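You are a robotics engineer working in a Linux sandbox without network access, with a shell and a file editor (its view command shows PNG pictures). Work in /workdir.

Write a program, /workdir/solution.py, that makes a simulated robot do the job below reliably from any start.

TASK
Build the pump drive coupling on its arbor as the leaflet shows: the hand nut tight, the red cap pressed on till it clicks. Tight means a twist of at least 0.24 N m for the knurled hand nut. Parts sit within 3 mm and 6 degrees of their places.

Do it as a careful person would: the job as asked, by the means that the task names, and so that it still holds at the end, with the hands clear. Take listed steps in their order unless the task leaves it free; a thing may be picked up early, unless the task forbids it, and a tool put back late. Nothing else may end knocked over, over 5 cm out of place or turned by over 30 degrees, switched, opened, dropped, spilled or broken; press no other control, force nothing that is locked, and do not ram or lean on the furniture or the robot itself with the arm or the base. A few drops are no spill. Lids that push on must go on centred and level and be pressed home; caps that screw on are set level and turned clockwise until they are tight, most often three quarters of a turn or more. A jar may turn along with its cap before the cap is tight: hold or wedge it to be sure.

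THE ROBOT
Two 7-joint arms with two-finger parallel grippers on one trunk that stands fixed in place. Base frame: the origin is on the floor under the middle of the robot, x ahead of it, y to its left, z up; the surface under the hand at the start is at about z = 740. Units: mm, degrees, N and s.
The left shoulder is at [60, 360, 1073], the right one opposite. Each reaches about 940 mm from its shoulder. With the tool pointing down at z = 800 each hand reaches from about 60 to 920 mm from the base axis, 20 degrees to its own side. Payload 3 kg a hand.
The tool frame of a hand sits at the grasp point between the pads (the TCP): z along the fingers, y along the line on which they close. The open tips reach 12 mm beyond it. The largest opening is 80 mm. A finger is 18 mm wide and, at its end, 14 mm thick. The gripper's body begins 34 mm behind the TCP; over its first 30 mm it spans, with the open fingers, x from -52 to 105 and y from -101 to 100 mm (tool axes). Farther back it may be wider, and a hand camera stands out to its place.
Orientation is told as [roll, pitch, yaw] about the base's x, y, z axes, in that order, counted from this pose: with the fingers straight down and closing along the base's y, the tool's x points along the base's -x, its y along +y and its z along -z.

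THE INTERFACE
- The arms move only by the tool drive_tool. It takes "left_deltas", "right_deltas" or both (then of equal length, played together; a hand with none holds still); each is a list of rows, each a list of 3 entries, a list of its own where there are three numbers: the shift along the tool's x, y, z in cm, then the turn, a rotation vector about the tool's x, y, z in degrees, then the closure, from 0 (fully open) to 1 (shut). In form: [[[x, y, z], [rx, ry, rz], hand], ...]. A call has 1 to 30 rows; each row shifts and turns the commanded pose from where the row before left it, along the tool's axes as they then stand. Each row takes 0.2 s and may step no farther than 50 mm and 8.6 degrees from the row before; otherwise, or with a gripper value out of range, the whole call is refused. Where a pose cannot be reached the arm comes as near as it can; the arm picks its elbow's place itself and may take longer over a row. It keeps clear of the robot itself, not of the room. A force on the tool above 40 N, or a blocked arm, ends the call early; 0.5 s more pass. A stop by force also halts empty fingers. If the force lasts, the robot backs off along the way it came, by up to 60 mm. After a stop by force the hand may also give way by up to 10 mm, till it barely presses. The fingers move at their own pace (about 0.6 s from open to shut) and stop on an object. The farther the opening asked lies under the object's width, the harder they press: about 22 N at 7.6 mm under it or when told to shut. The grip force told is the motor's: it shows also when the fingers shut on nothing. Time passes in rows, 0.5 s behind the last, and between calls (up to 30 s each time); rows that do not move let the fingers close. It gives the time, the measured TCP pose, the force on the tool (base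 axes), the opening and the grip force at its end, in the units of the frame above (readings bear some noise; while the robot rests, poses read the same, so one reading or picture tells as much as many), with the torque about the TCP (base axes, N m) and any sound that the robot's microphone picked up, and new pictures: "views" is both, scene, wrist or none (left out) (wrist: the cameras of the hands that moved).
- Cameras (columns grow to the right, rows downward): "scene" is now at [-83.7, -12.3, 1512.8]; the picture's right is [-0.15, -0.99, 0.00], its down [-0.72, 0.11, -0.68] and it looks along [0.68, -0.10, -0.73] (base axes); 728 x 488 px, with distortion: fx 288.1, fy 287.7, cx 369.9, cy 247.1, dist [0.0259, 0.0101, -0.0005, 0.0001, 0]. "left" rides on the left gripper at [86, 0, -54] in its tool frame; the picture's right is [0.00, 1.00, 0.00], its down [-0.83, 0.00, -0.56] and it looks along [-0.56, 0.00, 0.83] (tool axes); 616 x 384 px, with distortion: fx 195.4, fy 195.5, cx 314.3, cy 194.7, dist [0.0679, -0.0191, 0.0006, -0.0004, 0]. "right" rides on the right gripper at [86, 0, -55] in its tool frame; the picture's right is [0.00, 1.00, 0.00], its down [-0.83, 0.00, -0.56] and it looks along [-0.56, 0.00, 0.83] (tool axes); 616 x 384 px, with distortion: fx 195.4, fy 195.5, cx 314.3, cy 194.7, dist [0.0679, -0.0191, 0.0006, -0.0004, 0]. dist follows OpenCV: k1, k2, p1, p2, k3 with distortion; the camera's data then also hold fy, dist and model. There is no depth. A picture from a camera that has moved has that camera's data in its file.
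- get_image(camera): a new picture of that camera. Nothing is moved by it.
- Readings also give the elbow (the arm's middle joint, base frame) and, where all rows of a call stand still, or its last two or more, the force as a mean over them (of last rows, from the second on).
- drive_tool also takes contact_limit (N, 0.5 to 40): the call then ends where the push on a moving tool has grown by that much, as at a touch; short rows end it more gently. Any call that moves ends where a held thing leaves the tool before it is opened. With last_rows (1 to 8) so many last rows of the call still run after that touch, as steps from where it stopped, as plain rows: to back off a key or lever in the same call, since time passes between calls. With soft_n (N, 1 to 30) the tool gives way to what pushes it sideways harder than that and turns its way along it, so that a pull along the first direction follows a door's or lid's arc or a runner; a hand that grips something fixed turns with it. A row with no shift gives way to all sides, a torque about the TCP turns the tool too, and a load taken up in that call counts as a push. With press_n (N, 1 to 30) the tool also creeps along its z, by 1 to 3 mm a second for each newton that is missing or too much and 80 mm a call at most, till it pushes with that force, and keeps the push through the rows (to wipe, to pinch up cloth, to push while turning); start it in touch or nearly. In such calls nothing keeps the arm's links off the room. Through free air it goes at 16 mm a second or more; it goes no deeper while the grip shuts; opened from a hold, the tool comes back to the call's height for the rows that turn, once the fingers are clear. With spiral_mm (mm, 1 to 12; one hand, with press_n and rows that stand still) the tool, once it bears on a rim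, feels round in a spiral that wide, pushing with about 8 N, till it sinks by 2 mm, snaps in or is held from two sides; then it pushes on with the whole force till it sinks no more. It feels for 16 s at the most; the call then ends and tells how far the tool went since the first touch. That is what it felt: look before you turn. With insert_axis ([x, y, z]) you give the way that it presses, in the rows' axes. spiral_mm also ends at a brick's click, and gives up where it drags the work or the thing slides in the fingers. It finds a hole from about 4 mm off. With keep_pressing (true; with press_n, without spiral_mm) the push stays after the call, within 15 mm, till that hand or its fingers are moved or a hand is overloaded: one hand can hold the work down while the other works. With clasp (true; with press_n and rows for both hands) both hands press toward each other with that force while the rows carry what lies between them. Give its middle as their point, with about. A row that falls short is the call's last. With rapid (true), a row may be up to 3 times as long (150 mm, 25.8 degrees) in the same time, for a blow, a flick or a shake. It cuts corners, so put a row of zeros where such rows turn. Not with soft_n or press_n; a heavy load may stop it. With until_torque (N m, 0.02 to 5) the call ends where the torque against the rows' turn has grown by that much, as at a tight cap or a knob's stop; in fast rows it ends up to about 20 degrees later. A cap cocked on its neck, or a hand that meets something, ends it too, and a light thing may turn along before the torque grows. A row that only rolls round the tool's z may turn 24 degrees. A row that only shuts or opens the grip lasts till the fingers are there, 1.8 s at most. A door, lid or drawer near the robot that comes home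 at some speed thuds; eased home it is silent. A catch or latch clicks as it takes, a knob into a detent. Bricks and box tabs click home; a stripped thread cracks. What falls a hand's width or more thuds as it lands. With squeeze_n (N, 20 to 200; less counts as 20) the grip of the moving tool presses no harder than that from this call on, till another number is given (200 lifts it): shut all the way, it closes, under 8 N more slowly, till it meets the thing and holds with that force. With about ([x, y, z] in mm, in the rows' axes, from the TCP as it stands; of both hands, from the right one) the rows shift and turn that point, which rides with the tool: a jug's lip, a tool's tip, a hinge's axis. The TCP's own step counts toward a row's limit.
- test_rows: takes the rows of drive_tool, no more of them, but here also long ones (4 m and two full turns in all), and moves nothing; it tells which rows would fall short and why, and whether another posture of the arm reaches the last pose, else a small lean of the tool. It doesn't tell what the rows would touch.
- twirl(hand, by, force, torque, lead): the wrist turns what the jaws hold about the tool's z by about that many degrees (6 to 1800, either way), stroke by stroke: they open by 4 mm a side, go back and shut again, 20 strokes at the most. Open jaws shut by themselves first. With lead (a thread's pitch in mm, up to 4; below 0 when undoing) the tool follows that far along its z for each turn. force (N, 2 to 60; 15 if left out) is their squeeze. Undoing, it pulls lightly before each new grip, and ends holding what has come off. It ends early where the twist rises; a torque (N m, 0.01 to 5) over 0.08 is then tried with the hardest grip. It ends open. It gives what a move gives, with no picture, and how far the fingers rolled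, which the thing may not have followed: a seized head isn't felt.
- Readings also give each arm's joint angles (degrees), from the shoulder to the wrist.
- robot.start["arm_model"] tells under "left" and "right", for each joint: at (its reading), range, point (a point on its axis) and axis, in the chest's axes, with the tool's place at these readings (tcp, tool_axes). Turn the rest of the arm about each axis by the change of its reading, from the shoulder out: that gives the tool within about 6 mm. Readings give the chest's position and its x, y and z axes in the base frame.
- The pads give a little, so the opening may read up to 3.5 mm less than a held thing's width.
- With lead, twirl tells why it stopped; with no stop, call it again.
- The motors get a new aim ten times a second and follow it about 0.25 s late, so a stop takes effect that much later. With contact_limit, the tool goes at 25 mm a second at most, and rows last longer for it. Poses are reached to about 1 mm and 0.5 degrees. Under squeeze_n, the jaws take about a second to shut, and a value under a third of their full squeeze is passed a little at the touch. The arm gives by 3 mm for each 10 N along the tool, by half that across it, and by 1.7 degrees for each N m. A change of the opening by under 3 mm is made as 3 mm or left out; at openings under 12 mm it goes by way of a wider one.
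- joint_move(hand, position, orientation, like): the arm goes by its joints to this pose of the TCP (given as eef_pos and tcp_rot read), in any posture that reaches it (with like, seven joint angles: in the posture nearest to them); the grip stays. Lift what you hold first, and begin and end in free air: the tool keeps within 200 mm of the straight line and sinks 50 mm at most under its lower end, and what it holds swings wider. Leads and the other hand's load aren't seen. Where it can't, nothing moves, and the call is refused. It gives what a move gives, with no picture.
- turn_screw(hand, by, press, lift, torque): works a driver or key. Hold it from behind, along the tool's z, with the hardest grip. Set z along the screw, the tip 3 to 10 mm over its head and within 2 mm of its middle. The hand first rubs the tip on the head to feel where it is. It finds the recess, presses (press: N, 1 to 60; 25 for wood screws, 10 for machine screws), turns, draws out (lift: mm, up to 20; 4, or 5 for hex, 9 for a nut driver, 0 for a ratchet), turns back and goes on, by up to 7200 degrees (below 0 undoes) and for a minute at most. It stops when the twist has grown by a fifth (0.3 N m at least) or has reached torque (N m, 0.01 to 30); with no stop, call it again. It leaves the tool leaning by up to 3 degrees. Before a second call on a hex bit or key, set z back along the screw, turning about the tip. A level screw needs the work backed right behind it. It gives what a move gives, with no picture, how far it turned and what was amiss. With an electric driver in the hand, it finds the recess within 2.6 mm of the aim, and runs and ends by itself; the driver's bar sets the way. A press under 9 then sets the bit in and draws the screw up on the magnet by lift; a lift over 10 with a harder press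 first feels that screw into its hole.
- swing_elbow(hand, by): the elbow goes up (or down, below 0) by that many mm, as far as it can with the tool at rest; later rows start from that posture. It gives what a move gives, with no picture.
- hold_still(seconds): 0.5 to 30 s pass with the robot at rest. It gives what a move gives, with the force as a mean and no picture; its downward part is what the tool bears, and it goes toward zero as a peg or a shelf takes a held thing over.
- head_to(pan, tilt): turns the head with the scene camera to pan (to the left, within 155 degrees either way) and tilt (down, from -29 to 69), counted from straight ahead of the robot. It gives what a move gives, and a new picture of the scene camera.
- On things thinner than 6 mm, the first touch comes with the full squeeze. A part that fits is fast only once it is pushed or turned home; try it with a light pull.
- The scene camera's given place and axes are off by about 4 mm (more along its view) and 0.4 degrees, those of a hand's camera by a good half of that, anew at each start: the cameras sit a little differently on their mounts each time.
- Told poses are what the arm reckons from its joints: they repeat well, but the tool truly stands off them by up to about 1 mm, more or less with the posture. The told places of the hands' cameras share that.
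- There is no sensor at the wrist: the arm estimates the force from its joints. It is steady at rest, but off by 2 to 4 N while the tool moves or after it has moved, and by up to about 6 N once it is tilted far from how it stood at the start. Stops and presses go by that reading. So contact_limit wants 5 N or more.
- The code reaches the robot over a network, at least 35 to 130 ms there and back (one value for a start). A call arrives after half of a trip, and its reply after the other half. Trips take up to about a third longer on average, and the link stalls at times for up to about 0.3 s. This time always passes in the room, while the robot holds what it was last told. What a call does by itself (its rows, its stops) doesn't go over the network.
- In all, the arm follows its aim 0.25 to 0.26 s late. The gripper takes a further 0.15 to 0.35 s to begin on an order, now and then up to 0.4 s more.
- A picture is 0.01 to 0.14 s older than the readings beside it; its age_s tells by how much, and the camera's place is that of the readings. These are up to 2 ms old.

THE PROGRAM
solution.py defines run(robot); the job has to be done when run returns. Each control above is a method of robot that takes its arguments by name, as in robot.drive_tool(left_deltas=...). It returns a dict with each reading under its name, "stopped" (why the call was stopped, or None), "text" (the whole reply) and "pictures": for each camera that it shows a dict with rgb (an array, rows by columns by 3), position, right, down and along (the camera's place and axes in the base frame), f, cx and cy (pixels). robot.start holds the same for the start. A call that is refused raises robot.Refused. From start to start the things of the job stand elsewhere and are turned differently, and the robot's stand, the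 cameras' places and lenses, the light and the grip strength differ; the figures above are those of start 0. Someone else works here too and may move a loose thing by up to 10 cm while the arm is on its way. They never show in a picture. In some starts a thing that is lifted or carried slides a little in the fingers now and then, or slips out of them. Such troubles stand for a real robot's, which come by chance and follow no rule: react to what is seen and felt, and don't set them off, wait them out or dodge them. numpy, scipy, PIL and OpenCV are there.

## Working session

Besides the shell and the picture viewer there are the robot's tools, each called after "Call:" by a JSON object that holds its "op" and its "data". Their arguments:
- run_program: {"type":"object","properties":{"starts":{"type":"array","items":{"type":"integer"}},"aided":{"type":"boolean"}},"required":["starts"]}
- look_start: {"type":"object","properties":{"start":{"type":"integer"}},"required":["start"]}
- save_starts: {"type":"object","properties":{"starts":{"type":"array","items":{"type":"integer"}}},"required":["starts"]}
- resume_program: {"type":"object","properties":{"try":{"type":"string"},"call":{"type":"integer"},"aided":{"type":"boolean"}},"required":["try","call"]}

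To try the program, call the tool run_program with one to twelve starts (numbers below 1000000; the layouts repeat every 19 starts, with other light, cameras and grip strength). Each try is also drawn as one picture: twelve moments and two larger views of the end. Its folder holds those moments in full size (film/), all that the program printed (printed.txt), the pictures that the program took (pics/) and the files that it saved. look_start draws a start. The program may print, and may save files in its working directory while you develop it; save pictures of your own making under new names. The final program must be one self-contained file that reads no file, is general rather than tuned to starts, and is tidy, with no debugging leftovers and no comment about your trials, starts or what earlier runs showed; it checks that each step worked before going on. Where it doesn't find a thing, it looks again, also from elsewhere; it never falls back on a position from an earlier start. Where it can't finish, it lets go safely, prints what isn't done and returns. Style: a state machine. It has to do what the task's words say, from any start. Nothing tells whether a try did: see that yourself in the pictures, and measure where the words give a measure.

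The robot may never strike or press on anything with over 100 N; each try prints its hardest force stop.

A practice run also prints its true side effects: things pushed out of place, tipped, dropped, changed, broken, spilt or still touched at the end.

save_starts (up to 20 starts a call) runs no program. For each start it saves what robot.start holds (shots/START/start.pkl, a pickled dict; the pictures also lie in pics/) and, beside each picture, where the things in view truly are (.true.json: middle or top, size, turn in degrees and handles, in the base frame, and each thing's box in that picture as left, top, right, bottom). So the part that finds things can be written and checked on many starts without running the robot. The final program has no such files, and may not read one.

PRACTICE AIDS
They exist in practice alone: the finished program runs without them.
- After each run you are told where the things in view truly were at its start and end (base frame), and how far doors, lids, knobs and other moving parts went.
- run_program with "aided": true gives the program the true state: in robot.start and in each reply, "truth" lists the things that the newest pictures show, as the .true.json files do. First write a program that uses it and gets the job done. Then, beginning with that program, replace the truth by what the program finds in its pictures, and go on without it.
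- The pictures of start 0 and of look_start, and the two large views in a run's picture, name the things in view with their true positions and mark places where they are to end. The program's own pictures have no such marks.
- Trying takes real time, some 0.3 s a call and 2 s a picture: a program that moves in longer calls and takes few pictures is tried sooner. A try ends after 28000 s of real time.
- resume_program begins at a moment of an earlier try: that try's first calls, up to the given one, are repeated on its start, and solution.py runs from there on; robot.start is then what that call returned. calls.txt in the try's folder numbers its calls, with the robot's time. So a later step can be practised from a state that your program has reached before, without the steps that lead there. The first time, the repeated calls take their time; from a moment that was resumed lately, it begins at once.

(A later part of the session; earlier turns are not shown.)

```bash
cd /workdir; cat dev/p30_view.py dev/p40_find.py
```

```text
# ---------------------------------------------------------------- pictures and edge fitting

def ramp(values, zero, one):
    return np.clip((values - zero) / (one - zero), 0, 1)


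class View:
    """A hand camera's picture. mount holds the camera's corrections, white the bench's colour in it."""

    def __init__(self, picture, hand, width, mount=np.zeros(6), white=None):
        self.rgb = picture["rgb"].astype(np.float32)
        self.smooth = cv2.GaussianBlur(self.rgb, (0, 0), 0.6)
        axes = np.array([picture["right"], picture["down"], picture["along"]], float).T
        self.told = Pose(picture["position"], Rotation.from_matrix(axes).as_matrix())
        self.focal = np.array([picture["f"], picture.get("fy", picture["f"])])
        self.centre = np.array([picture["cx"], picture["cy"]])
        self.dist = np.array(picture.get("dist", np.zeros(5)), float)
        self.size = np.array(self.rgb.shape[1::-1])
        self.hand = hand
        self.blockers = [Body(fingers(width + 1) + PALM, hand)]
        self.correct(mount)
        self.white = self.bench_colour() if white is None else white
        self.paints = {}

    def correct(self, mount):
        self.camera = self.told.nudged(mount)
        self.eye = self.camera.p

    def project(self, points, camera=None):
        local = (camera or self.camera).into(points)
        xy = np.clip(local[..., :2] / np.maximum(local[..., 2:], 1.0), -1.75, 1.75)
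        x, y = xy[..., 0], xy[..., 1]
        k1, k2, p1, p2, k3 = self.dist
        r2 = x * x + y * y
        gain = 1 + r2 * (k1 + r2 * (k2 + r2 * k3))
        bent = np.stack([x * gain + 2 * p1 * x * y + p2 * (r2 + 2 * x * x),
                         y * gain + p1 * (r2 + 2 * y * y) + 2 * p2 * x * y], -1)
        return np.where(r2[..., None] < 3.0, bent * self.focal + self.centre, -50.0)

    def inside(self, pixels, border=6):
        return ((pixels >= border) & (pixels < self.size - 1 - border)).all(-1)

    def sees(self, points, bodies=()):
        return self.inside(self.project(points)) & ~hidden(points, self.eye, self.blockers + list(bodies), 1.5)

    def sample(self, image, pixels):
        shape = pixels.shape[:-1]
        flat_pixels = pixels.reshape(-1, 2).astype(np.float32)
        pad = -len(flat_pixels) % 1024
        grid = np.vstack([flat_pixels, np.zeros((pad, 2), np.float32)]).reshape(-1, 1024, 2)
        values = cv2.remap(image, grid, None, cv2.INTER_LINEAR, borderMode=cv2.BORDER_REPLICATE)
        return values.reshape(-1, *image.shape[2:])[:len(flat_pixels)].reshape(*shape, *image.shape[2:])

    def bench_colour(self):
        spots = grid(np.arange(380, 800, 15), np.arange(-480, 480, 15), BENCH)
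        return np.median(self.sample(self.smooth, self.project(spots[self.sees(spots)])), axis=0)

    def paint(self, name):
        """How well each pixel, taken against the bench's colour, passes for this paint."""
        if name not in self.paints:
            red, green, blue = cv2.split(np.log((self.smooth + 4) / (self.white + 4)).astype(np.float32))
            warm, cool = red - green, blue - green
            tint = cv2.GaussianBlur(cool - warm, (0, 0), 1.0)
            dent = cv2.morphologyEx(green, cv2.MORPH_BLACKHAT, np.ones((27, 27), np.uint8))
            neutral = ramp(np.maximum(np.abs(warm), np.abs(cool)), 0.3, 0.2)
            self.paints = {
                "orange": ramp(warm, 0.3, 0.55) * ramp(cool, -0.15, -0.35),
                "red": ramp(warm, 0.4, 0.7) * ramp(cool, -0.35, -0.2),
                "brass": ramp(cool, -0.12, -0.3) * ramp(warm, 0.5, 0.3),
                "blue": ramp(tint, 0.45, 0.8),
                "grey": ramp(tint, 0.05, 0.12) * ramp(tint, 0.45, 0.35),
                "slate": ramp(tint, 0.12, 0.22) * ramp(tint, 0.55, 0.4) * ramp(green, 0.1, -0.1),
                "black": neutral * np.maximum(ramp(green, -0.5, -0.9), ramp(dent, 0.25, 0.6)),
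                "steel": neutral * ramp(dent, 0.08, 0.25)}
        return self.paints[name]

    def open_pixels(self, bodies):
        """1 for the pixels whose sight reaches down to the loose parts past the hand and the bodies."""
        coarse = self.size // 4
        pixels = grid(4 * np.arange(coarse[0]) + 1.5, 4 * np.arange(coarse[1]) + 1.5, 0)[:, None, :2].copy()
        lens = np.array([[self.focal[0], 0, self.centre[0]], [0, self.focal[1], self.centre[1]], [0, 0, 1]])
        rays = np.c_[cv2.undistortPoints(pixels, lens, self.dist)[:, 0], np.ones(len(pixels))] @ self.camera.R.T
        depth = np.clip((self.eye[2] - BENCH - 30) / np.maximum(-rays[:, 2], 1e-3), 130, 1000)
        shut = hidden(self.eye + depth[:, None] * rays, self.eye, self.blockers + list(bodies), 1.5)
        mask = cv2.resize((~shut).reshape(coarse).T.astype(np.float32), tuple(self.size))
        mask[[0, -1]], mask[:, [0, -1]] = 0, 0
        return mask

    def edge_points(self, solids, pose, bodies=(), spacing=3.0):
        """The model's edge points that are in view (model frame), their pixels and their normals."""
        eye = pose.into(self.eye)
        step = max(1.2, spacing * norm(eye) / self.focal[0])
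        points, ways = map(np.vstack, zip(*[solid.outline(eye, step) for solid in solids]))
        keep = ~hidden(points, eye, [Body(solids, Pose(np.zeros(3)))], -0.15) & self.sees(pose.out(points), bodies)
        points, ways = points[keep], ways[keep]
        pixels = self.project(pose.out(points))
        along = self.project(pose.out(points + 0.5 * ways)) - pixels
        along /= np.linalg.norm(along, axis=1, keepdims=True) + 1e-9
        return points, pixels, np.c_[-along[:, 1], along[:, 0]]

    def find_edges(self, pixels, normals, reach):
        """Offset along each normal to the likeliest edge within reach, and that edge's contrast."""
        offsets = np.arange(-np.ceil(reach) - 1, np.ceil(reach) + 1.1, 0.5)
        tangents = np.c_[normals[:, 1], -normals[:, 0]]
        spots = (pixels[:, None, None] + offsets[None, :, None, None] * normals[:, None, None]
                 + np.array([-1.0, 0.0, 1.0])[None, None, :, None] * tangents[:, None, None])
        profile = self.sample(self.smooth, spots).mean(2)
        slope = np.linalg.norm(profile[:, 2:] - profile[:, :-2], axis=-1)
        slope /= 20 + profile.mean((1, 2))[:, None]
        peak = (slope[:, 1:-1] >= slope[:, 2:]) & (slope[:, 1:-1] > slope[:, :-2])
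        rank = peak * np.sqrt(slope[:, 1:-1]) * np.exp(-0.7 * (offsets[2:-2] / reach) ** 2)
        best, rows = rank.argmax(1), np.arange(len(pixels))
        before, at, after = slope[rows, best], slope[rows, best + 1], slope[rows, best + 2]
        fraction = np.clip(0.5 * (after - before) / np.maximum(2 * at - before - after, 1e-6), -0.5, 0.5)
        return offsets[2:-2][best] + 0.5 * fraction, at * peak[rows, best]


class Fit:
    """A fitted pose, the share of the model's edges that the pictures bear out, and their number."""

    def __init__(self, pose, support=0.0, count=0, mount=None):
        self.pose, self.support, self.count, self.mount = pose, support, count, mount


def fit_model(views, solids, pose, slack, bodies=(), reaches=(5, 3, 2, 1.5, 1.5), frame=None, mount_slack=None):
    """Moves a model till its edges lie on those of the views.

    slack tells how far it may be off along and about its own axes or those of frame (0: not at all).
    With mount_slack, the corrections of the views' camera are fitted as well.
    """
    slack = np.r_[slack, np.zeros(6) if mount_slack is None else mount_slack].astype(float)
    free = np.flatnonzero(slack)
    values = np.zeros(12)
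    support, count = 0.0, 0
    frame = frame or pose

    def moved(trial):
        return frame.nudged(trial[:6]) * frame.inverse() * pose

    def pixels_at(view, points, trial):
        camera = None if mount_slack is None else view.told.nudged(trial[6:])
        return view.project(moved(trial).out(points), camera)

    for reach in reaches:
        slopes, gaps, contrasts = [], [], []
        for view in views:
            if mount_slack is not None:
                view.correct(values[6:])
            points, pixels, normals = view.edge_points(solids, moved(values), bodies)
            if len(points):
                gap, contrast = view.find_edges(pixels, normals, reach)
                slopes.append(np.stack([((pixels_at(view, points, values + 0.05 * np.eye(12)[k]) - pixels)
                                         * normals).sum(1) / 0.05 for k in free], 1))
                gaps.append(gap)
                contrasts.append(contrast)
        if sum(map(len, gaps)) < 8:
            return Fit(pose)
        slope, gap, contrast = np.vstack(slopes), np.concatenate(gaps), np.concatenate(contrasts)
        trust = np.clip((contrast - 0.02) / 0.10, 0, 1)
        change = np.zeros(len(free))
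        for width in (reach, 0.6 * reach, 0.4 * reach, 0.3 * reach):
            weight = trust / (1 + ((gap - slope @ change) / width) ** 2) ** 2
            change = np.linalg.solve((slope.T * weight) @ slope + np.diag(slack[free] ** -2),
                                     (slope.T * weight) @ gap - values[free] / slack[free] ** 2)
        values[free] += change
        support = float(np.mean(trust * (np.abs(gap - slope @ change) < 0.9)))
        count = len(gap)
    if mount_slack is not None:
        for view in views:
            view.correct(values[6:])
    return Fit(moved(values), support, count, values[6:])


# ---------------------------------------------------------------- finding things

class PaintMap:
    """Tells for points in space how much of a paint the views show there."""

    def __init__(self, views, paint, bodies=()):
        self.views = views
        self.layers = []
        for view in views:
            mask = view.open_pixels(bodies)
            self.layers.append(np.dstack([view.paint(paint) * mask, mask]))

    def share(self, points):
        total = np.zeros((len(points), 2))
        for view, layer in zip(self.views, self.layers):
            nearness = (300 / np.maximum(np.linalg.norm(points - view.eye, axis=1), 300)) ** 2
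            total += nearness[:, None] * view.sample(layer, view.project(points))
        return total[:, 0] / (total[:, 1] + 0.02)


def likely_places(paint_map, kind, spots, rests, count):
    """The poses, out of all rests at all spots, at which the kind's shape best covers its paint."""
    found = []
    for rest in rests:
        places, total = spots + rest.p, np.zeros(len(spots))
        for done, point in enumerate(kind.inner @ rest.R.T, 1):
            total += paint_map.share(places + point)
            keep = total > 0.3 * done - 0.6 * (done > 2) - 0.2 * (kind.period > 0)
            places, total = places[keep], total[keep]
            if not len(places):
                break
        else:
            spill = np.mean([paint_map.share(places + point) for point in kind.outer @ rest.R.T], axis=0)
            scores = total / len(kind.inner) - 0.7 * spill
            found += [(scores[k], Pose(places[k], rest.R)) for k in np.argsort(-scores)[:3000] if scores[k] > 0.15]
    found.sort(key=lambda item: -item[0])
    best = []
    for score, pose in found:
        if all(norm(pose.p - other.p) > max(10, 0.6 * kind.radius) for _, other in best):
            best.append((score, pose))
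            if len(best) == count:
                break
    return best


def bench_slack(kind, shift=5.0):
    """How far a thing at rest on the bench may be off along and about its own axes."""
    return [shift, shift, 0.3, 0, 0, 6.0 * (kind.period > 0)]


def examine(views, kind, pose, bodies=()):
    """Fits a thing near this pose in the three views that show it best, each by itself."""
    counts = [len(np.unique(view.edge_points(kind.solids, pose, bodies)[1] // 4, axis=0)) for view in views]
    chosen = [views[k] for k in np.argsort(counts)[::-1][:3] if counts[k] >= max(7, 0.5 * max(counts))]
    if not chosen:
        return Fit(pose)
    if kind.period:
        nudges = [[0, 0, 0, 0, 0, yaw] for yaw in range(-40, 50, 10)] if kind.period == 90 else \
                 [[x, y, 0, 0, 0, 0] for x in (-8, 0, 8) for y in (-8, 0, 8)]
        trials = [fit_model(chosen[:1], kind.solids, pose.nudged(nudge), bench_slack(kind), bodies) for nudge in nudges]
        pose = max(trials, key=lambda fit: fit.support).pose
    fits = [fit_model([view], kind.solids, pose, bench_slack(kind), bodies) for view in chosen]
    weights = np.array([fit.support ** 2 * fit.count + 1e-6 for fit in fits])
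    changes = [np.r_[pose.into(fit.pose.p), rotvec(pose.R.T @ fit.pose.R)] for fit in fits]
    return Fit(pose.nudged(np.average(changes, axis=0, weights=weights)),
               np.average([fit.support for fit in fits], weights=[fit.count + 1 for fit in fits]), max(counts))


def find(views, kind, area, rests, bodies=(), tries=3):
    """Fits of this kind in an area (x0, x1, y0, y1) of the bench that the bodies leave free, the best first."""
    step = 3 if kind.radius < 40 else 6
    spots = grid(np.arange(area[0], area[1], step), np.arange(area[2], area[3], step), BENCH)
    for body in bodies:
        spots = spots[body.distance(spots + (rests[0].p[2] + 2) * UP) > 3 + body.margin]
    paint_map = PaintMap(views, kind.paint, bodies)
    fits = []
    for cover, pose in likely_places(paint_map, kind, spots, rests, tries):
        fit = examine(views, kind, pose, bodies)
        fit.support *= np.sqrt(paint_map.share(fit.pose.out(kind.inner)).mean())
        fits.append(fit)
    fits.sort(key=lambda fit: -fit.support)
    return [fit for k, fit in enumerate(fits)
            if all(norm(fit.pose.p - better.pose.p) > 1.6 * kind.radius for better in fits[:k])]


def turned(start, stop, step, height=0.0):
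    return [upright(0, 0, height, yaw) for yaw in range(start, stop, step)]


def find_in_hand(view, kind, held, bodies):
    """Fits a held part, which may have slid or swung in the fingers; the fit's pose is in the tool's frame."""
    frame = upright(*view.hand.p, heading(view.hand.R[:, 1]) - 90)

    def trial(x, z, swing):
        start = frame.nudged([x, 0, z, 0, swing, 0]) * frame.inverse() * view.hand * held
        fit = fit_model([view], kind.solids, start, [3, 1, 3, 0, 2 if swing else 0.5, 0], bodies, (6, 4, 2, 1.5), frame)
        fit.support *= (1 - 0.004 * np.hypot(x, z) - 0.003 * abs(swing)) * min(1, fit.count / 15)
        return fit

    fits = [trial(x, z, 0) for x in (0, -5, 5) for z in range(4, -25, -4)]
    if max(fit.support for fit in fits) < 0.6:
        fits += [trial(x, z, side * swing) for x in (0, -6, 6) for z in (0, -6, -12, -18)
                 for side in (-1, 1) for swing in (5, 10, 16, 24, 32, 42)]
    best = max(fits, key=lambda fit: fit.support)
    return Fit(view.hand.inverse() * best.pose, best.support, best.count)


def fit_stand(views, washer):
    """The pose of the stand under the washer."""
    views = sorted(views, key=lambda view: norm(view.eye - washer.pose.p))[:4]
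    fits = [fit_model(views, STAND.solids, upright(*washer.pose.p[:2], BENCH, yaw), bench_slack(STAND, 1.5), [washer],
                      (3, 2, 1.5)) for yaw in range(0, 180, 10)]
    return max(fits, key=lambda fit: fit.support).pose


def find_walls(views, middle, bodies):
    """The walls behind and beside the bench: where its colour ends, going out from the middle."""
    paint_map = PaintMap(views, "grey", bodies)
    walls = []
    for bearing, width in ((0, 550), (90, 220), (-90, 220)):
        frame = upright(*middle[:2], BENCH, bearing)
        ranges = np.arange(250, 900, 5)
        grey = np.array([np.percentile(paint_map.share(frame.out(grid([far], np.arange(-width, width, 10), 0))), 65)
                         for far in ranges])
        rise = [grey[k:k + 10].mean() - grey[k - 10:k].mean() for k in range(10, len(ranges) - 10)]
        if max(rise) > 0.3:
            walls.append(Body([Solid((500, 2000), -100, 1500, (500 + ranges[10 + np.argmax(rise)], 0))], frame, 12))
    return walls
```

```bash
cd /workdir; cat dev/p50_arm.py dev/p60_plan.py
```

```text
# ---------------------------------------------------------------- the arms

class Aim:
    """A tool pose as place, yaw and tilt. The yaw counts whole turns, so it tells the wrist's way."""

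    def __init__(self, p, yaw, tilt=0.0):
        self.p, self.yaw, self.tilt = np.array(p, float), float(yaw), float(tilt)

    @property
    def pose(self):
        return Pose(self.p, attitude(self.yaw, self.tilt))

    def shifted(self, shift):
        return Aim(self.p + shift, self.yaw, self.tilt)

    def raised(self, height):
        return self.shifted(height * UP)

    def at_height(self, z):
        return self.raised(z - self.p[2])

    def toward(self, other, share):
        return Aim(self.p + share * (other.p - self.p), self.yaw + share * (other.yaw - self.yaw),
                   self.tilt + share * (other.tilt - self.tilt))


class Arm:
    """One arm: keeps track of its commanded pose and turns aims into rows."""

    def __init__(self, robot, name):
        self.robot, self.name = robot, name
        self.side = 1 if name == "left" else -1
        self.shoulder = np.array([60.0, 360.0 * self.side, 1073.0])
        self.mount, self.white, self.arbor = np.zeros(6), None, None
        self.closure, self.sounds = 0.0, ""
        self.home = Aim([400, 330 * self.side, 1000], 0)
        self.aim = Aim(np.zeros(3), 0.0)
        self.read(robot.start)
        self.adopt(self.pose)

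    def read(self, reply):
        self.reply = reply
        self.pose = Pose(reply[self.name + "_eef_pos"],
                         Rotation.from_euler("xyz", reply[self.name + "_tcp_rot"], degrees=True).as_matrix()
                         @ FINGERS_DOWN)
        self.force = np.array(reply[self.name + "_ft_force"], float)
        self.torque = np.array(reply[self.name + "_ft_torque"], float)
        self.width = float(reply[self.name + "_width"])
        self.sounds += str(reply.get("heard") or "")
        return reply

    def adopt(self, pose):
        """Takes this as the commanded pose."""
        self.command = pose
        yaw = self.aim.yaw + wrap(heading(pose.R[:, 1]) - 90 - self.aim.yaw)
        tilt = np.degrees(np.arctan2(-pose.R[:, 2] @ flat(yaw), -pose.R[2, 2]))
        self.aim = Aim(pose.p, yaw, tilt)
        self.doubt = 1.0

    def plan_rows(self, aims, step):
        poses, start = [], self.aim
        for aim in aims:
            swing = np.hypot(aim.yaw - start.yaw, aim.tilt - start.tilt)
            count = int(np.ceil(max(norm(aim.p - start.p) / step, swing / 7.5, 1e-6 * (aim is aims[-1]))))
            shares = np.arange(1, count + 1) / count
            if step > 20 and norm(aim.p - start.p) > 20:
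                shares = np.r_[0.4 / count, shares[:-1], 1 - 0.3 / count, 1]
            poses += [start.toward(aim, share) for share in shares]
            start = aim
        return poses

    def row(self, start, end):
        return [(start.into(end.p) / 10).tolist(), rotvec(start.R.T @ end.R).tolist(), float(self.closure)]

    def drive(self, rows, **options):
        return self.read(self.robot.drive_tool(**{self.name + "_deltas": rows}, **options))

    def still(self, count):
        return [self.row(self.command, self.command)] * count

    def move(self, *aims, step=44.0, rest=0, free=True, **options):
        """Goes through the aims; gives the reason of a stop, or None. free: nothing pushes the hand."""
        waypoints = self.plan_rows(aims, step) + [aims[-1]] * rest
        for first in range(0, len(waypoints), 30):
            batch = waypoints[first:first + 30]
            poses = [self.command] + [aim.pose for aim in batch]
            stopped = self.drive([self.row(a, b) for a, b in zip(poses, poses[1:])], **options)["stopped"]
            if stopped:
                self.aim = min(batch, key=lambda aim: norm(aim.p - self.pose.p) + norm(rotvec(aim.pose.R.T @ self.pose.R)))
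                self.adopt(Pose(self.pose.p, self.aim.pose.R) if "row's line" in stopped else self.pose)
                return stopped
            self.doubt += 0.01 + (0.0006 * norm(poses[-1].p - poses[0].p)) ** 2
            self.aim, self.command = batch[-1], poses[-1]
        if free:
            gain = self.doubt / (self.doubt + 0.12)
            self.doubt *= 1 - gain
            self.command = Pose(self.command.p + gain * (self.pose.p - self.command.p),
                                turn(0.6 * gain * rotvec(self.pose.R @ self.command.R.T)) @ self.command.R)
        return None

    def reaches(self, aims):
        """Asks the robot whether the arm can follow these aims."""
        steps, start = [], self.aim
        for aim in aims:
            count = int(abs(aim.yaw - start.yaw) // 45) + 1
            steps += [start.toward(aim, (k + 1) / count).pose for k in range(count)]
            start = aim
        rows = [self.row(a, b) for a, b in zip([self.command] + steps, steps)]
        return "every row is in reach" in self.robot.test_rows(**{self.name + "_deltas": rows})["text"]

    def open_to(self, width, rest=0, **options):
        self.closure = float(np.clip(1 - width / 80.0, 0, 1))
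        return self.drive(self.still(1 + rest), **options)

    def press(self, force, **options):
        """Pushes straight down with this force."""
        self.drive(self.still(5), press_n=force, insert_axis=(self.command.R.T @ -UP).tolist(), **options)
        self.adopt(self.pose)

    def look(self):
        reply = self.robot.get_image(camera=self.name)
        view = View(reply["pictures"][self.name], self.pose, self.width, self.mount, self.white)
        self.white = view.white
        return view

    def wrist(self, aim):
        """The frame of the wrist's bend at this aim, with z along its axis."""
        axis = aim.pose.R[:, 2]
        inward = (self.shoulder - aim.p) * [1, 1, 0]
        inward -= axis * (inward @ axis)
        inward /= norm(inward)
        across = axis[[1, 2, 0]] * inward[[2, 0, 1]] - axis[[2, 0, 1]] * inward[[1, 2, 0]]
        return Pose(aim.p - 207 * axis + 88 * inward, np.array([axis, inward, across]).T)

    def strain(self, aim):
        """How awkward an aim is for this arm: endless where it is out of reach."""
        stretch = norm(self.wrist(aim).p - self.shoulder)
        roll = abs(aim.yaw - heading(aim.p - self.shoulder) + 45 * self.side)
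        if not 220 < stretch < 716 or roll > 160:
            return np.inf
        return (roll / 100) ** 4 + max(0.0, stretch - 640) / 12 + max(0.0, 100 - self.side * aim.p[1]) / 150


# ---------------------------------------------------------------- planning

TRAVEL = 930.0
HAND = np.vstack([solid.skin(8) for solid in (
    Solid((23, 102), -60, -34), Solid((27, 102), -80, -60), Solid((32, 102), -105, -80),
    Solid((13.5, 14), -88, -48, (-38.5, 0)), Solid((15, 22), -75, -34, (90, 0)),
    Solid((25, 8), -80, -68, (55, 0)))] + [Solid(55, -280, -105).skin(20)])
WRIST = Solid(58, -130, 130).skin(25)
EYE = np.array([86.0, 0.0, -54.0])
TILT_COSTS = {0: 0, 15: 3, 30: 5, 45: 7, -15: 9, 52: 12}


class Thing(Body):
    """Something that was found on the bench or put on the arbor."""

    def __init__(self, kind, pose, support=1.0, margin=2.0):
        super().__init__(kind.solids, pose, margin)
        self.kind, self.support = kind, support


def finger_depth(tilt):
    """How far the fingers reach below the TCP."""
    return 12 * np.cos(np.radians(tilt)) + 9 * abs(np.sin(np.radians(tilt)))


@functools.lru_cache(maxsize=None)
def finger_points(widths):
    return np.vstack([solid.skin(7) for width in widths for solid in fingers(width)])


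def room_at(arm, aim, widths, bodies):
    """The room that the hand and wrist have at this aim, with the fingers at these openings."""
    pose, wrist = aim.pose, arm.wrist(aim)
    points = np.vstack([pose.out(HAND), wrist.out(WRIST)])
    return min(points[:, 2].min() - BENCH - 4,
               clearance(np.vstack([points, pose.out(finger_points(widths))]), bodies))


def room_above(arm, aim, widths, bodies):
    """The least room on the straight way down to this aim."""
    room = room_at(arm, aim, widths, bodies)
    for rise in (30, 70, 120):
        if room > 0 and aim.p[2] + rise < TRAVEL + 20:
            room = min(room, room_at(arm, aim.raised(rise), widths, bodies))
    return room


def crowding(room):
    return np.inf if room <= 0 else 30 / (room + 1.5) - 30 / 21.5


def route(arm, start, end, bodies):
    """Aims that lead from start to end past the tall bodies; where needed, the hand draws back to turn."""
    def gates(aim):
        inward = np.r_[420, 200 * arm.side, aim.p[2]] - aim.p
        return [(0, aim)] + [(pull, aim.shifted(min(pull, norm(way)) * way / (norm(way) + 1e-6)))
                             for pull in (70, 150, 280) for way in (inward, inward * [1, 0, 0])]

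    def leg_is_clear(a, b):
        count = int(max(norm(b.p - a.p) / 30, abs(b.yaw - a.yaw) / 15, abs(b.tilt - a.tilt) / 15)) + 1
        steps = [a.toward(b, k / count) for k in range(1, count)]
        return all(arm.strain(aim) < np.inf and room_at(arm, aim, (80,), bodies) > 0 for aim in steps)

    firsts = [(pull, gate) for pull, gate in gates(start) if leg_is_clear(start, gate)]
    lasts = [(pull, gate) for pull, gate in gates(end) if leg_is_clear(end, gate)]
    for (early, first), (late, last) in sorted(itertools.product(firsts, lasts), key=lambda two: two[0][0] + two[1][0]):
        if leg_is_clear(first, last):
            return [first] * (early > 0) + [last] * (late > 0) + [end]
    return None


class Grasp:
    """A way to take a part: the arm, the hand's yaw and tilt, and how wide the jaws open."""

    def __init__(self, arm, part, yaw, tilt, opening):
        self.arm, self.part, self.yaw, self.tilt, self.opening = arm, part, yaw, tilt, opening

    @property
    def aim(self):
        kind, pose, lean = self.part.kind, self.part.pose, np.radians(self.tilt)
        behind = np.sign(lean) * max(0.0, 12 * abs(np.sin(lean)) - 9 * np.cos(lean))
        return Aim(pose.p + (kind.tip + finger_depth(self.tilt)) * UP + behind * flat(self.yaw), self.yaw, self.tilt)

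    @property
    def held(self):
        """The part's pose in the tool's frame."""
        return self.aim.pose.inverse() * self.part.pose

    def room(self, bodies):
        return room_above(self.arm, self.aim, (self.part.kind.grip, self.opening), bodies)


def grasps(arms, part, bodies):
    """The grasps of a part that are in reach and have room, each with its cost."""
    for tilt, tilt_cost in TILT_COSTS.items():
        for arm, yaw in itertools.product(arms, range(-270, 271, 10)):
            for spare, spare_cost in ((22, 0), (10, 3)):
                grasp = Grasp(arm, part, yaw, tilt, part.kind.grip + spare)
                cost = tilt_cost + spare_cost + max(arm.strain(grasp.aim), arm.strain(grasp.aim.at_height(TRAVEL)))
                if cost < np.inf:
                    yield cost, grasp


def centred(held, kind):
    """A part's pose in the tool's frame, set square between the pads as they do it."""
    axis = held.R[:, 2]
    return Pose(held.p * [1, 0, 1], turn(np.degrees(np.cross(axis, axis * [1, 0, 1]))) @ held.R)


class Put:
    """A way to set a held part on a place: the hand's yaw, and how far above the place it lets go."""

    def __init__(self, place, yaw, drop=0.0):
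        self.place, self.yaw, self.drop = place, yaw, drop

    def aim(self, held, rise=0.0):
        """The aim at which the part stands upright, so far above its place."""
        tilt = np.degrees(np.arctan2(held.R[0, 2], -held.R[2, 2]))
        return Aim(self.place.p + rise * UP - attitude(self.yaw, tilt) @ held.p, self.yaw, tilt)


def best_put(arm, kind, held, place, bodies):
    """The cheapest way to set a held part on its place, and its cost."""
    level = Put(place, 0.0).aim(held).pose * held
    first = (place.yaw - level.yaw) % kind.period if kind.period else 0
    near = [body for body in bodies if body.distance(place.p[None])[0] < 40]
    options = [(arm.strain(Put(place, yaw).aim(held)), yaw) for yaw in np.arange(first - 270, 271, kind.period or 15)]
    best = np.inf, None
    for cost, yaw in sorted(options):
        if cost >= best[0]:
            break
        hover = Put(place, yaw).aim(held, kind.hover).pose
        watched = np.vstack([(hover * held).out(kind.inner), place.out(kind.inner * [1, 1, 0] + kind.height * UP)])
        cost += 12 * hidden(watched, hover.out(EYE), near, 2.0).mean()
        for drop in np.unique(np.round(kind.fall * np.array([0, 0.5, 1]))):
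            put, total = Put(place, yaw, drop), cost + 0.25 * drop
            if total < best[0]:
                total += crowding(room_above(arm, put.aim(held, drop), (kind.grip + 10,), bodies))
            if total < best[0]:
                best = total, put
    return best


def ranked_grasps(arms, part, place, bodies):
    """Yields the grasps that can also set the part on its place, the cheapest first."""
    queue = [(cost, k, 0, grasp) for k, (cost, grasp) in enumerate(grasps(arms, part, bodies))]
    heapq.heapify(queue)
    puts = {}
    while queue:
        cost, k, checks, grasp = heapq.heappop(queue)
        if checks == 1:
            cost += crowding(grasp.room(bodies))
        elif checks == 0:
            key = grasp.arm, grasp.tilt, grasp.yaw % part.kind.period if part.kind.period else 0
            if key not in puts:
                puts[key] = best_put(grasp.arm, part.kind, grasp.held, place, bodies)[0]
            cost += puts[key]
        else:
            yield cost, grasp
            continue
        if cost < np.inf:
            heapq.heappush(queue, (cost, k, checks + 1, grasp))
```

```bash
cd /workdir; cat dev/p70_job.py
```

```text
# ---------------------------------------------------------------- the job

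THREAD_PITCH = 1.75
NUT_HOME = 96.0
NUT_TWIST = 0.28
LOOKOUTS = [(470, 330), (710, 330), (710, 90), (470, 90)]


class Stuck(Exception):
    """The job can't go on."""


class Job:
    """A state machine: each state does one step, checks it and returns the next state."""

    def __init__(self, robot):
        self.robot = robot
        self.arms = [Arm(robot, "left"), Arm(robot, "right")]
        self.arbor = None
        self.tall, self.holders, self.loose, self.stack = [], [], [], []
        self.grasp = self.held = self.put = None
        self.tries = collections.Counter()

    def run(self):
        state = self.find_arbor
        try:
            while state:
                note('STATE', state.__name__, self.kind and self.kind.name, self.arm.reply['time_s'])  # DBG
                state = state()
        except (Stuck, self.robot.Refused) as reason:
            self.give_up(reason)

    # ---- what is known

    @property
    def kind(self):
        """The kind of part that comes next."""
        return ORDER[len(self.stack)] if len(self.stack) < len(ORDER) else None

    def bodies(self, but=None):
        return [body for body in [self.arbor] + self.stack + self.tall + self.holders + self.loose if body is not but]

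    def host(self):
        """The thing that takes the next part."""
        if self.kind is PIN:
            return self.stack[0]
        return self.stack[-4] if self.kind is BUSH else self.arbor

    def place(self):
        """The pose that the next part has when it is home."""
        host = self.host()
        spot, yaw = host.pose.p, self.arbor.pose.yaw
        if self.kind is PIN:
            spot = host.pose.out([*HOLES[len(self.stack) - ORDER.index(PIN)], 0])
        elif self.kind is PUMP_HUB:
            yaw += np.mean([wrap(heading(bush.pose.p - spot) - yaw - HOLE_ANGLES[0], 90) for bush in self.stack[-4:]])
        return upright(spot[0], spot[1], self.arbor.pose.p[2] + self.kind.seat, yaw)

    def attempt(self, what, most):
        """Counts a try at a step of the present part, and gives the number of those before it."""
        self.tries[what, len(self.stack)] += 1
        if self.tries[what, len(self.stack)] > most:
            raise Stuck(f"{most} tries to {what} failed")
        return self.tries[what, len(self.stack)] - 1

    def shift_arbor(self, pose):
        change = pose * self.arbor.pose.inverse()
        for thing in [self.arbor] + self.stack:
            thing.pose = change * thing.pose
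        self.arm.arbor = pose

    def register(self, view, part):
        """Moves the arbor and all on it to where this view shows them."""
        start = upright(*self.arbor.pose.p[:2], BENCH, self.arbor.pose.yaw)
        fit = fit_model([view], ARBOR.solids, start, [3, 3, 0.5, 0, 0, 0.3], self.bodies(self.arbor) + [part],
                        (7, 5, 3, 2, 1.5, 1.5))
        note('  register', fit.pose.p - self.arbor.pose.p, fit.support, fit.count)  # DBG
        if fit.support > 0.45 and fit.count > 40:
            self.shift_arbor(fit.pose)

    # ---- moving about

    def way_to(self, arm, aim):
        """Aims from where the hand is, up, across and down to this aim; None if there is no way."""
        start, end = (point.at_height(max(point.p[2], TRAVEL)) for point in (arm.aim, aim))
        across = route(arm, start, end, self.tall)
        return across and [start] + across + [aim]

    def use(self, arm):
        """Makes this the working arm, and takes the other one out of its way."""
        if arm is not self.arm:
            if norm(self.arm.aim.p - self.arm.home.p) > 1:
                self.go(self.arm, self.arm.home)
            self.arm = arm
            if arm.arbor:
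                self.shift_arbor(arm.arbor)

    def go(self, arm, aim):
        """Takes a hand to an aim through free air."""
        self.use(arm)
        way = self.way_to(arm, aim)
        if not way:
            raise Stuck("the hand has no free way")
        return arm.move(*way, rest=2)

    def look_round(self, round_number):
        """Pictures of the bench from both hands; each round takes them from other places."""
        shift, yaw = [(0, 0), (-45, 20), (-20, -20), (-70, 0)][round_number % 4]
        views = []
        for arm in sorted(self.arms, key=lambda arm: arm is not self.arm):
            arm.closure = 0.0
            for x, y in LOOKOUTS:
                self.go(arm, Aim([x + shift, (y + shift / 2) * arm.side, 950], yaw * arm.side))
                views.append(arm.look())
        return views

    # ---- states: finding things

    def find_arbor(self):
        round_number = self.attempt("find the arbor and the leaflet", 3)
        for arm in self.arms:
            arm.move(arm.home)
        views = self.look_round(round_number)
        fits = find(views, ARBOR, (400, 900, -400, 400), turned(-90, 90, 15))
        if not fits or fits[0].support < 0.25:
            return self.find_arbor
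        self.arbor = Thing(ARBOR, fits[0].pose, margin=1)
        x, y, _ = self.arbor.pose.p
        fits = find(views, LEAFLET, (x + 90, x + 330, y - 280, y + 280), turned(-12, 13, 3), [self.arbor])
        if not fits:
            return self.find_arbor
        leaflet = Thing(LEAFLET, fits[0].pose, margin=12)
        self.tall = [leaflet] + find_walls(views, self.arbor.pose.p, [self.arbor, leaflet])
        self.views = views
        return self.calibrate

    def calibrate(self):
        """Corrects each hand's camera by looking at the bare arbor from three sides."""
        self.attempt("calibrate the cameras", 3)
        for arm in sorted(self.arms, key=lambda arm: arm is not self.arm):
            above, views = self.arbor.pose.p + (ARBOR_TIP + 38) * UP, []
            for yaw in (0, 90, 180):
                aim = Aim(above, -arm.side * yaw)
                arm.move(aim, rest=2) if views else self.go(arm, aim)
                views.append(arm.look())
            fit = fit_model(views, ARBOR.solids, self.arbor.pose, [10, 10, 0.7, 0, 0, 3],
                            reaches=(9, 7, 5, 3, 2, 1.5, 1.5), mount_slack=[3, 3, 3, 0.3, 0.3, 0.3])
            note('  calib', fit.pose.p, fit.pose.yaw, fit.support, fit.mount)  # DBG
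            if fit.support < 0.4:
                return self.calibrate
            arm.mount = fit.mount
            self.shift_arbor(fit.pose)
            for view in self.views:
                if view.white is arm.white:
                    view.correct(arm.mount)
            self.views += views[:1]
        leaflet = self.tall[0]
        leaflet.pose = fit_model(self.views, LEAFLET.solids, leaflet.pose, bench_slack(LEAFLET, 10)).pose
        return self.take_stock

    def survey(self):
        self.robot.seen = {}; self.robot.tag = 'sv'  # DBG
        self.views = self.look_round(1 + self.attempt("find the part", 8))
        return self.take_stock

    def take_stock(self):
        """Finds the loose parts and their holders in the newest round of pictures."""
        self.holders, self.loose = [], []
        y = self.arbor.pose.p[1]
        area = (280, 1020, y - 600, y + 540)
        wanted = collections.Counter(ORDER[len(self.stack):])

        def search(kind, height=0.0, where=area):
            rests = turned(0, 180, 15) if kind.period == 180 else turned(0, 1, 1, height)
            tries = 3 + wanted[kind] + 4 * (kind is PIN)
            return [Thing(kind, fit.pose, fit.support) for fit in find(self.views, kind, where, rests, self.bodies(), tries)
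                    if fit.support > 0.2]

        self.holders += search(RACK)[:1]
        for kind in (DRIVE_HUB, PUMP_HUB, BUSH, CAP):
            if wanted[kind]:
                self.loose += search(kind)[:wanted[kind]]
        pairs = [pair for pair in itertools.product(*[search(kind) for kind in (COLLAR, NUT) if wanted[kind]])
                 if len(pair) < 2 or norm(pair[0].pose.p - pair[1].pose.p) > NUT.radius]
        self.loose += max(pairs, key=lambda pair: sum(thing.support for thing in pair), default=[])
        if wanted[WASHER]:
            for washer in search(WASHER, STAND.height)[:1]:
                self.loose.append(washer)
                self.holders.append(Thing(STAND, fit_stand(self.views, washer), margin=0.5))
        if wanted[PIN]:
            self.loose += search(PIN)[:wanted[PIN]]
        self.fresh = True
        dbg_stock(self); self.robot.tag = ''  # DBG
        return self.choose

    # ---- states: taking a part

    def choose(self):
        """Picks the part to take next and the way to take it."""
        if self.kind is None:
            return self.finish

        def ranked(part):
            for cost, grasp in ranked_grasps(self.arms, part, self.place(), self.bodies(part)):
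                yield cost + 20 * max(0.0, 0.6 - part.support), grasp

        options = heapq.merge(*[ranked(part) for part in self.loose if part.kind is self.kind], key=lambda two: two[0])
        for cost, self.grasp in itertools.islice(options, 25):
            self.use(self.grasp.arm)
            way = self.way_to(self.arm, self.grasp.aim)
            if way and self.arm.reaches(way):
                break
        else:
            return self.survey
        note('  grasp', self.grasp.arm.name, self.grasp.aim.p, self.grasp.yaw, self.grasp.tilt, self.grasp.opening, cost, self.arm.reply[self.arm.name + '_elbow'])  # DBG
        return self.approach

    def approach(self):
        """Looks at the part and its neighbours from above, then at the part from close by."""
        grasp, part, arm = self.grasp, self.grasp.part, self.grasp.arm
        arm.closure = 0.0
        self.go(arm, grasp.aim.at_height(TRAVEL))
        view = arm.look()
        for thing in self.loose + self.holders:
            if norm(thing.pose.p - part.pose.p) < 240:
                fit = examine([view], thing.kind, thing.pose, self.bodies(thing))
                note('   nb', thing.kind.name, fit.pose.p - thing.pose.p, round(fit.support, 2), fit.count)  # DBG
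                if fit.count >= 12 and fit.support < 0.15 and not self.fresh:
                    return self.survey
        self.fresh = False
        arm.closure = 1 - grasp.opening / 80
        arm.move(grasp.aim.raised(35), rest=2)
        view = arm.look()
        fit = examine([view], part.kind, part.pose, self.bodies(part))
        note('  close', fit.pose.p - part.pose.p, fit.pose.yaw, fit.support, fit.count, dbg_truth(self, fit.pose))  # DBG
        if fit.support < 0.4:
            return self.survey
        part.pose = fit.pose
        return self.grip

    def grip(self):
        grasp, part, arm = self.grasp, self.grasp.part, self.grasp.arm
        self.attempt("grip the part", 8)
        if arm.move(grasp.aim.raised(25), grasp.aim, step=10, contact_limit=8):
            return self.survey
        self.held = centred(arm.pose.inverse() * part.pose, part.kind)
        arm.open_to(0)
        note('  width', arm.width, 'held', self.held.p)  # DBG
        if not self.holding():
            arm.open_to(grasp.opening)
            return self.survey
        self.loose.remove(part)
        return self.carry

    def holding(self):
        return abs(self.arm.width - self.kind.grip + 1) < 4

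    def carry(self):
        arm = self.arm
        self.put = best_put(arm, self.kind, self.held, self.place(), self.bodies())[1]
        if not self.put:
            raise Stuck("the hand has no room at the part's place")
        note('  put', self.put.yaw, self.put.drop)  # DBG
        arm.move(arm.aim.raised(20), step=10, free=False)
        if self.holding():
            self.go(arm, self.put.aim(self.held).at_height(TRAVEL))
        return self.align if self.holding() else self.lost

    def lost(self):
        self.attempt("keep hold of the part", 6)
        self.held = None
        return self.survey

    # ---- states: putting it on

    def align(self):
        """Holds the part just over its place and measures both in one picture."""
        arm, kind = self.arm, self.kind
        self.attempt("set the part on its place", 8)
        hover = min(kind.hover, self.rise() + 8)
        arm.move(self.put.aim(self.held, hover), step=10, rest=2, contact_limit=8)
        if not self.holding():
            return self.lost
        self.robot.note = dict(kind=kind.name, held=(self.held.p, self.held.R), mount=arm.mount, white=arm.white, world=[(b.kind.name, b.pose.p, b.pose.R) for b in [self.arbor] + self.stack]); self.robot.tag = 'align'  # DBG
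        view = arm.look()
        self.robot.note = dict(mount=arm.mount, white=arm.white); self.robot.tag = ''  # DBG
        self.register(view, Body(kind.solids, arm.pose * self.held))
        fit = find_in_hand(view, kind, self.held, self.bodies())
        note('  inhand', upright(0, 0, 0, arm.aim.yaw).into((arm.pose * fit.pose).p - (arm.pose * self.held).p), rotvec(fit.pose.R @ self.held.R.T)[1], fit.support, fit.count, dbg_truth(self, arm.pose * fit.pose))  # DBG
        if fit.support > 0.4:
            self.held = fit.pose
        host = self.host()
        if host is not self.arbor:
            others = self.bodies(host) + [Body(kind.solids, arm.pose * self.held)]
            fit = fit_model([view], host.kind.solids, host.pose, [0.7, 0.7, 0.2, 0, 0, 1], others, (3, 2, 1.5, 1.5))
            note('  host', fit.pose.p - host.pose.p, fit.pose.yaw - host.pose.yaw, fit.support, fit.count)  # DBG
            if fit.support > 0.4:
                host.pose = fit.pose
        self.put.place = self.place()
        if kind.period:
            self.put.yaw += wrap(self.put.place.yaw - (self.put.aim(self.held).pose * self.held).yaw, kind.period)
        arm.move(self.put.aim(self.held, self.rise()), step=10, rest=2)
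        return self.insert

    def rise(self):
        """How far the held part is above its place."""
        return (self.arm.pose * self.held).p[2] - self.put.place.p[2]

    def insert(self):
        """Lowers the part, and feels for the way where it meets something."""
        arm, put = self.arm, self.put
        felt = []
        while self.rise() > put.drop + 2.5:
            before = self.rise()
            stopped = arm.move(arm.aim.raised((put.drop or -1.5) - before), step=2.5, free=False, contact_limit=7)
            note('  down', round(self.rise(), 1), bool(stopped), arm.force, (arm.pose * self.held).p[:2] - put.place.p[:2])  # DBG
            if not self.holding():
                return self.lost
            if before - self.rise() < 1.5 and self.rise() > put.drop + 2.5:
                if felt and felt[-1] - self.rise() < 5:
                    return self.align
                felt.append(self.rise())
                arm.press(8, spiral_mm=3)
                note('  spiral', round(self.rise(), 1), arm.force, (arm.pose * self.held).p[:2] - put.place.p[:2])  # DBG
        return self.press_cap if self.kind is CAP else self.release

    def press_cap(self):
        for force in (10, 14):
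            if "snap" not in self.arm.sounds:
                self.arm.press(force)
                note('  press', self.rise(), self.arm.sounds)  # DBG
        return self.release

    def release(self):
        self.arm.open_to(self.kind.grip + 10, rest=1)
        self.arm.move(self.arm.aim.raised(40), step=10, rest=2)
        self.held = None
        return self.inspect

    def inspect(self):
        """Checks in a picture that the part sits where it belongs."""
        kind, view = self.kind, self.arm.look()
        self.register(view, Body(kind.solids, self.place()))
        place = self.place()
        fit = fit_model([view], kind.solids, place, [0.7, 0.7, 2, 0, 0, 2 * (kind.period > 0)], self.bodies())
        note('  inspect', fit.pose.p - place.p, fit.pose.yaw - place.yaw, fit.support, fit.count, dbg_truth(self, fit.pose))  # DBG
        fit = fit_model([view], kind.solids, place, [0.7, 0.7, 0, 0, 0, 2 * (kind.period > 0)], self.bodies())
        part = Thing(kind, fit.pose, margin=1)
        if kind is NUT:
            self.nut = part
            return self.screw
        self.stack.append(part)
        return self.choose

    def stroke(self, angle, **options):
        """Grips the nut, turns it clockwise and lets go; gives the angle turned."""
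        arm, nut = self.arm, self.nut
        start = Aim(nut.pose.p + (NUT.tip + finger_depth(0)) * UP,
                    heading(nut.pose.p - arm.shoulder) - 45 * arm.side + angle / 2)
        arm.closure = 1 - (NUT.grip + 14) / 80
        arm.move(start.at_height(arm.aim.p[2]), start, rest=1)
        arm.open_to(0)
        room = max(0.0, nut.pose.p[2] - self.arbor.pose.p[2] - NUT_HOME)
        arm.move(Aim(start.p - min(room, THREAD_PITCH * angle / 360) * UP, start.yaw - angle), free=False, **options)
        angle = start.yaw - arm.aim.yaw
        note('  stroke', angle, nut.pose.p[2] - BENCH, arm.width, arm.force, arm.torque)  # DBG
        pull = np.clip(0.06 * arm.force, -0.6, 0.6) * [1, 1, 0]
        nut.pose = nut.pose.shifted(pull - min(room, THREAD_PITCH * angle / 360) * UP)
        arm.open_to(NUT.grip + 14)
        return angle

    def screw(self):
        """Runs the nut down its thread."""
        while self.nut.pose.p[2] - self.arbor.pose.p[2] > NUT_HOME + 0.1:
            self.stroke(220)
        return self.tighten

    def tighten(self):
        """Turns the nut till it stands against the asked twist, and sees that it is down."""
        self.attempt("tighten the nut", 8)
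        self.stroke(150)
        tight = all(self.stroke(60, until_torque=NUT_TWIST) < 40 for _ in range(2))
        self.arm.move(self.arm.aim.raised(40), step=10, rest=2)
        view = self.arm.look()
        self.register(view, self.nut)
        fit = fit_model([view], NUT.solids, self.place().raised(NUT_HOME - NUT.seat), [0.3, 0.3, 2, 0, 0, 0], self.bodies())
        note('  nut', tight, fit.pose.p - self.arbor.pose.p, fit.support, dbg_truth(self, fit.pose))  # DBG
        if not tight:
            return self.tighten
        self.stack.append(self.nut)
        return self.choose

    # ---- the end

    def finish(self):
        self.go(self.arm, self.arm.home)
        print("The coupling is built.")

    def give_up(self, reason):
        print(f"Not done: {', '.join(kind.name for kind in ORDER[len(self.stack):])} ({reason}).")


def run(robot):
    robot = Spy(robot)  # DBG
    Job(robot).run()
```

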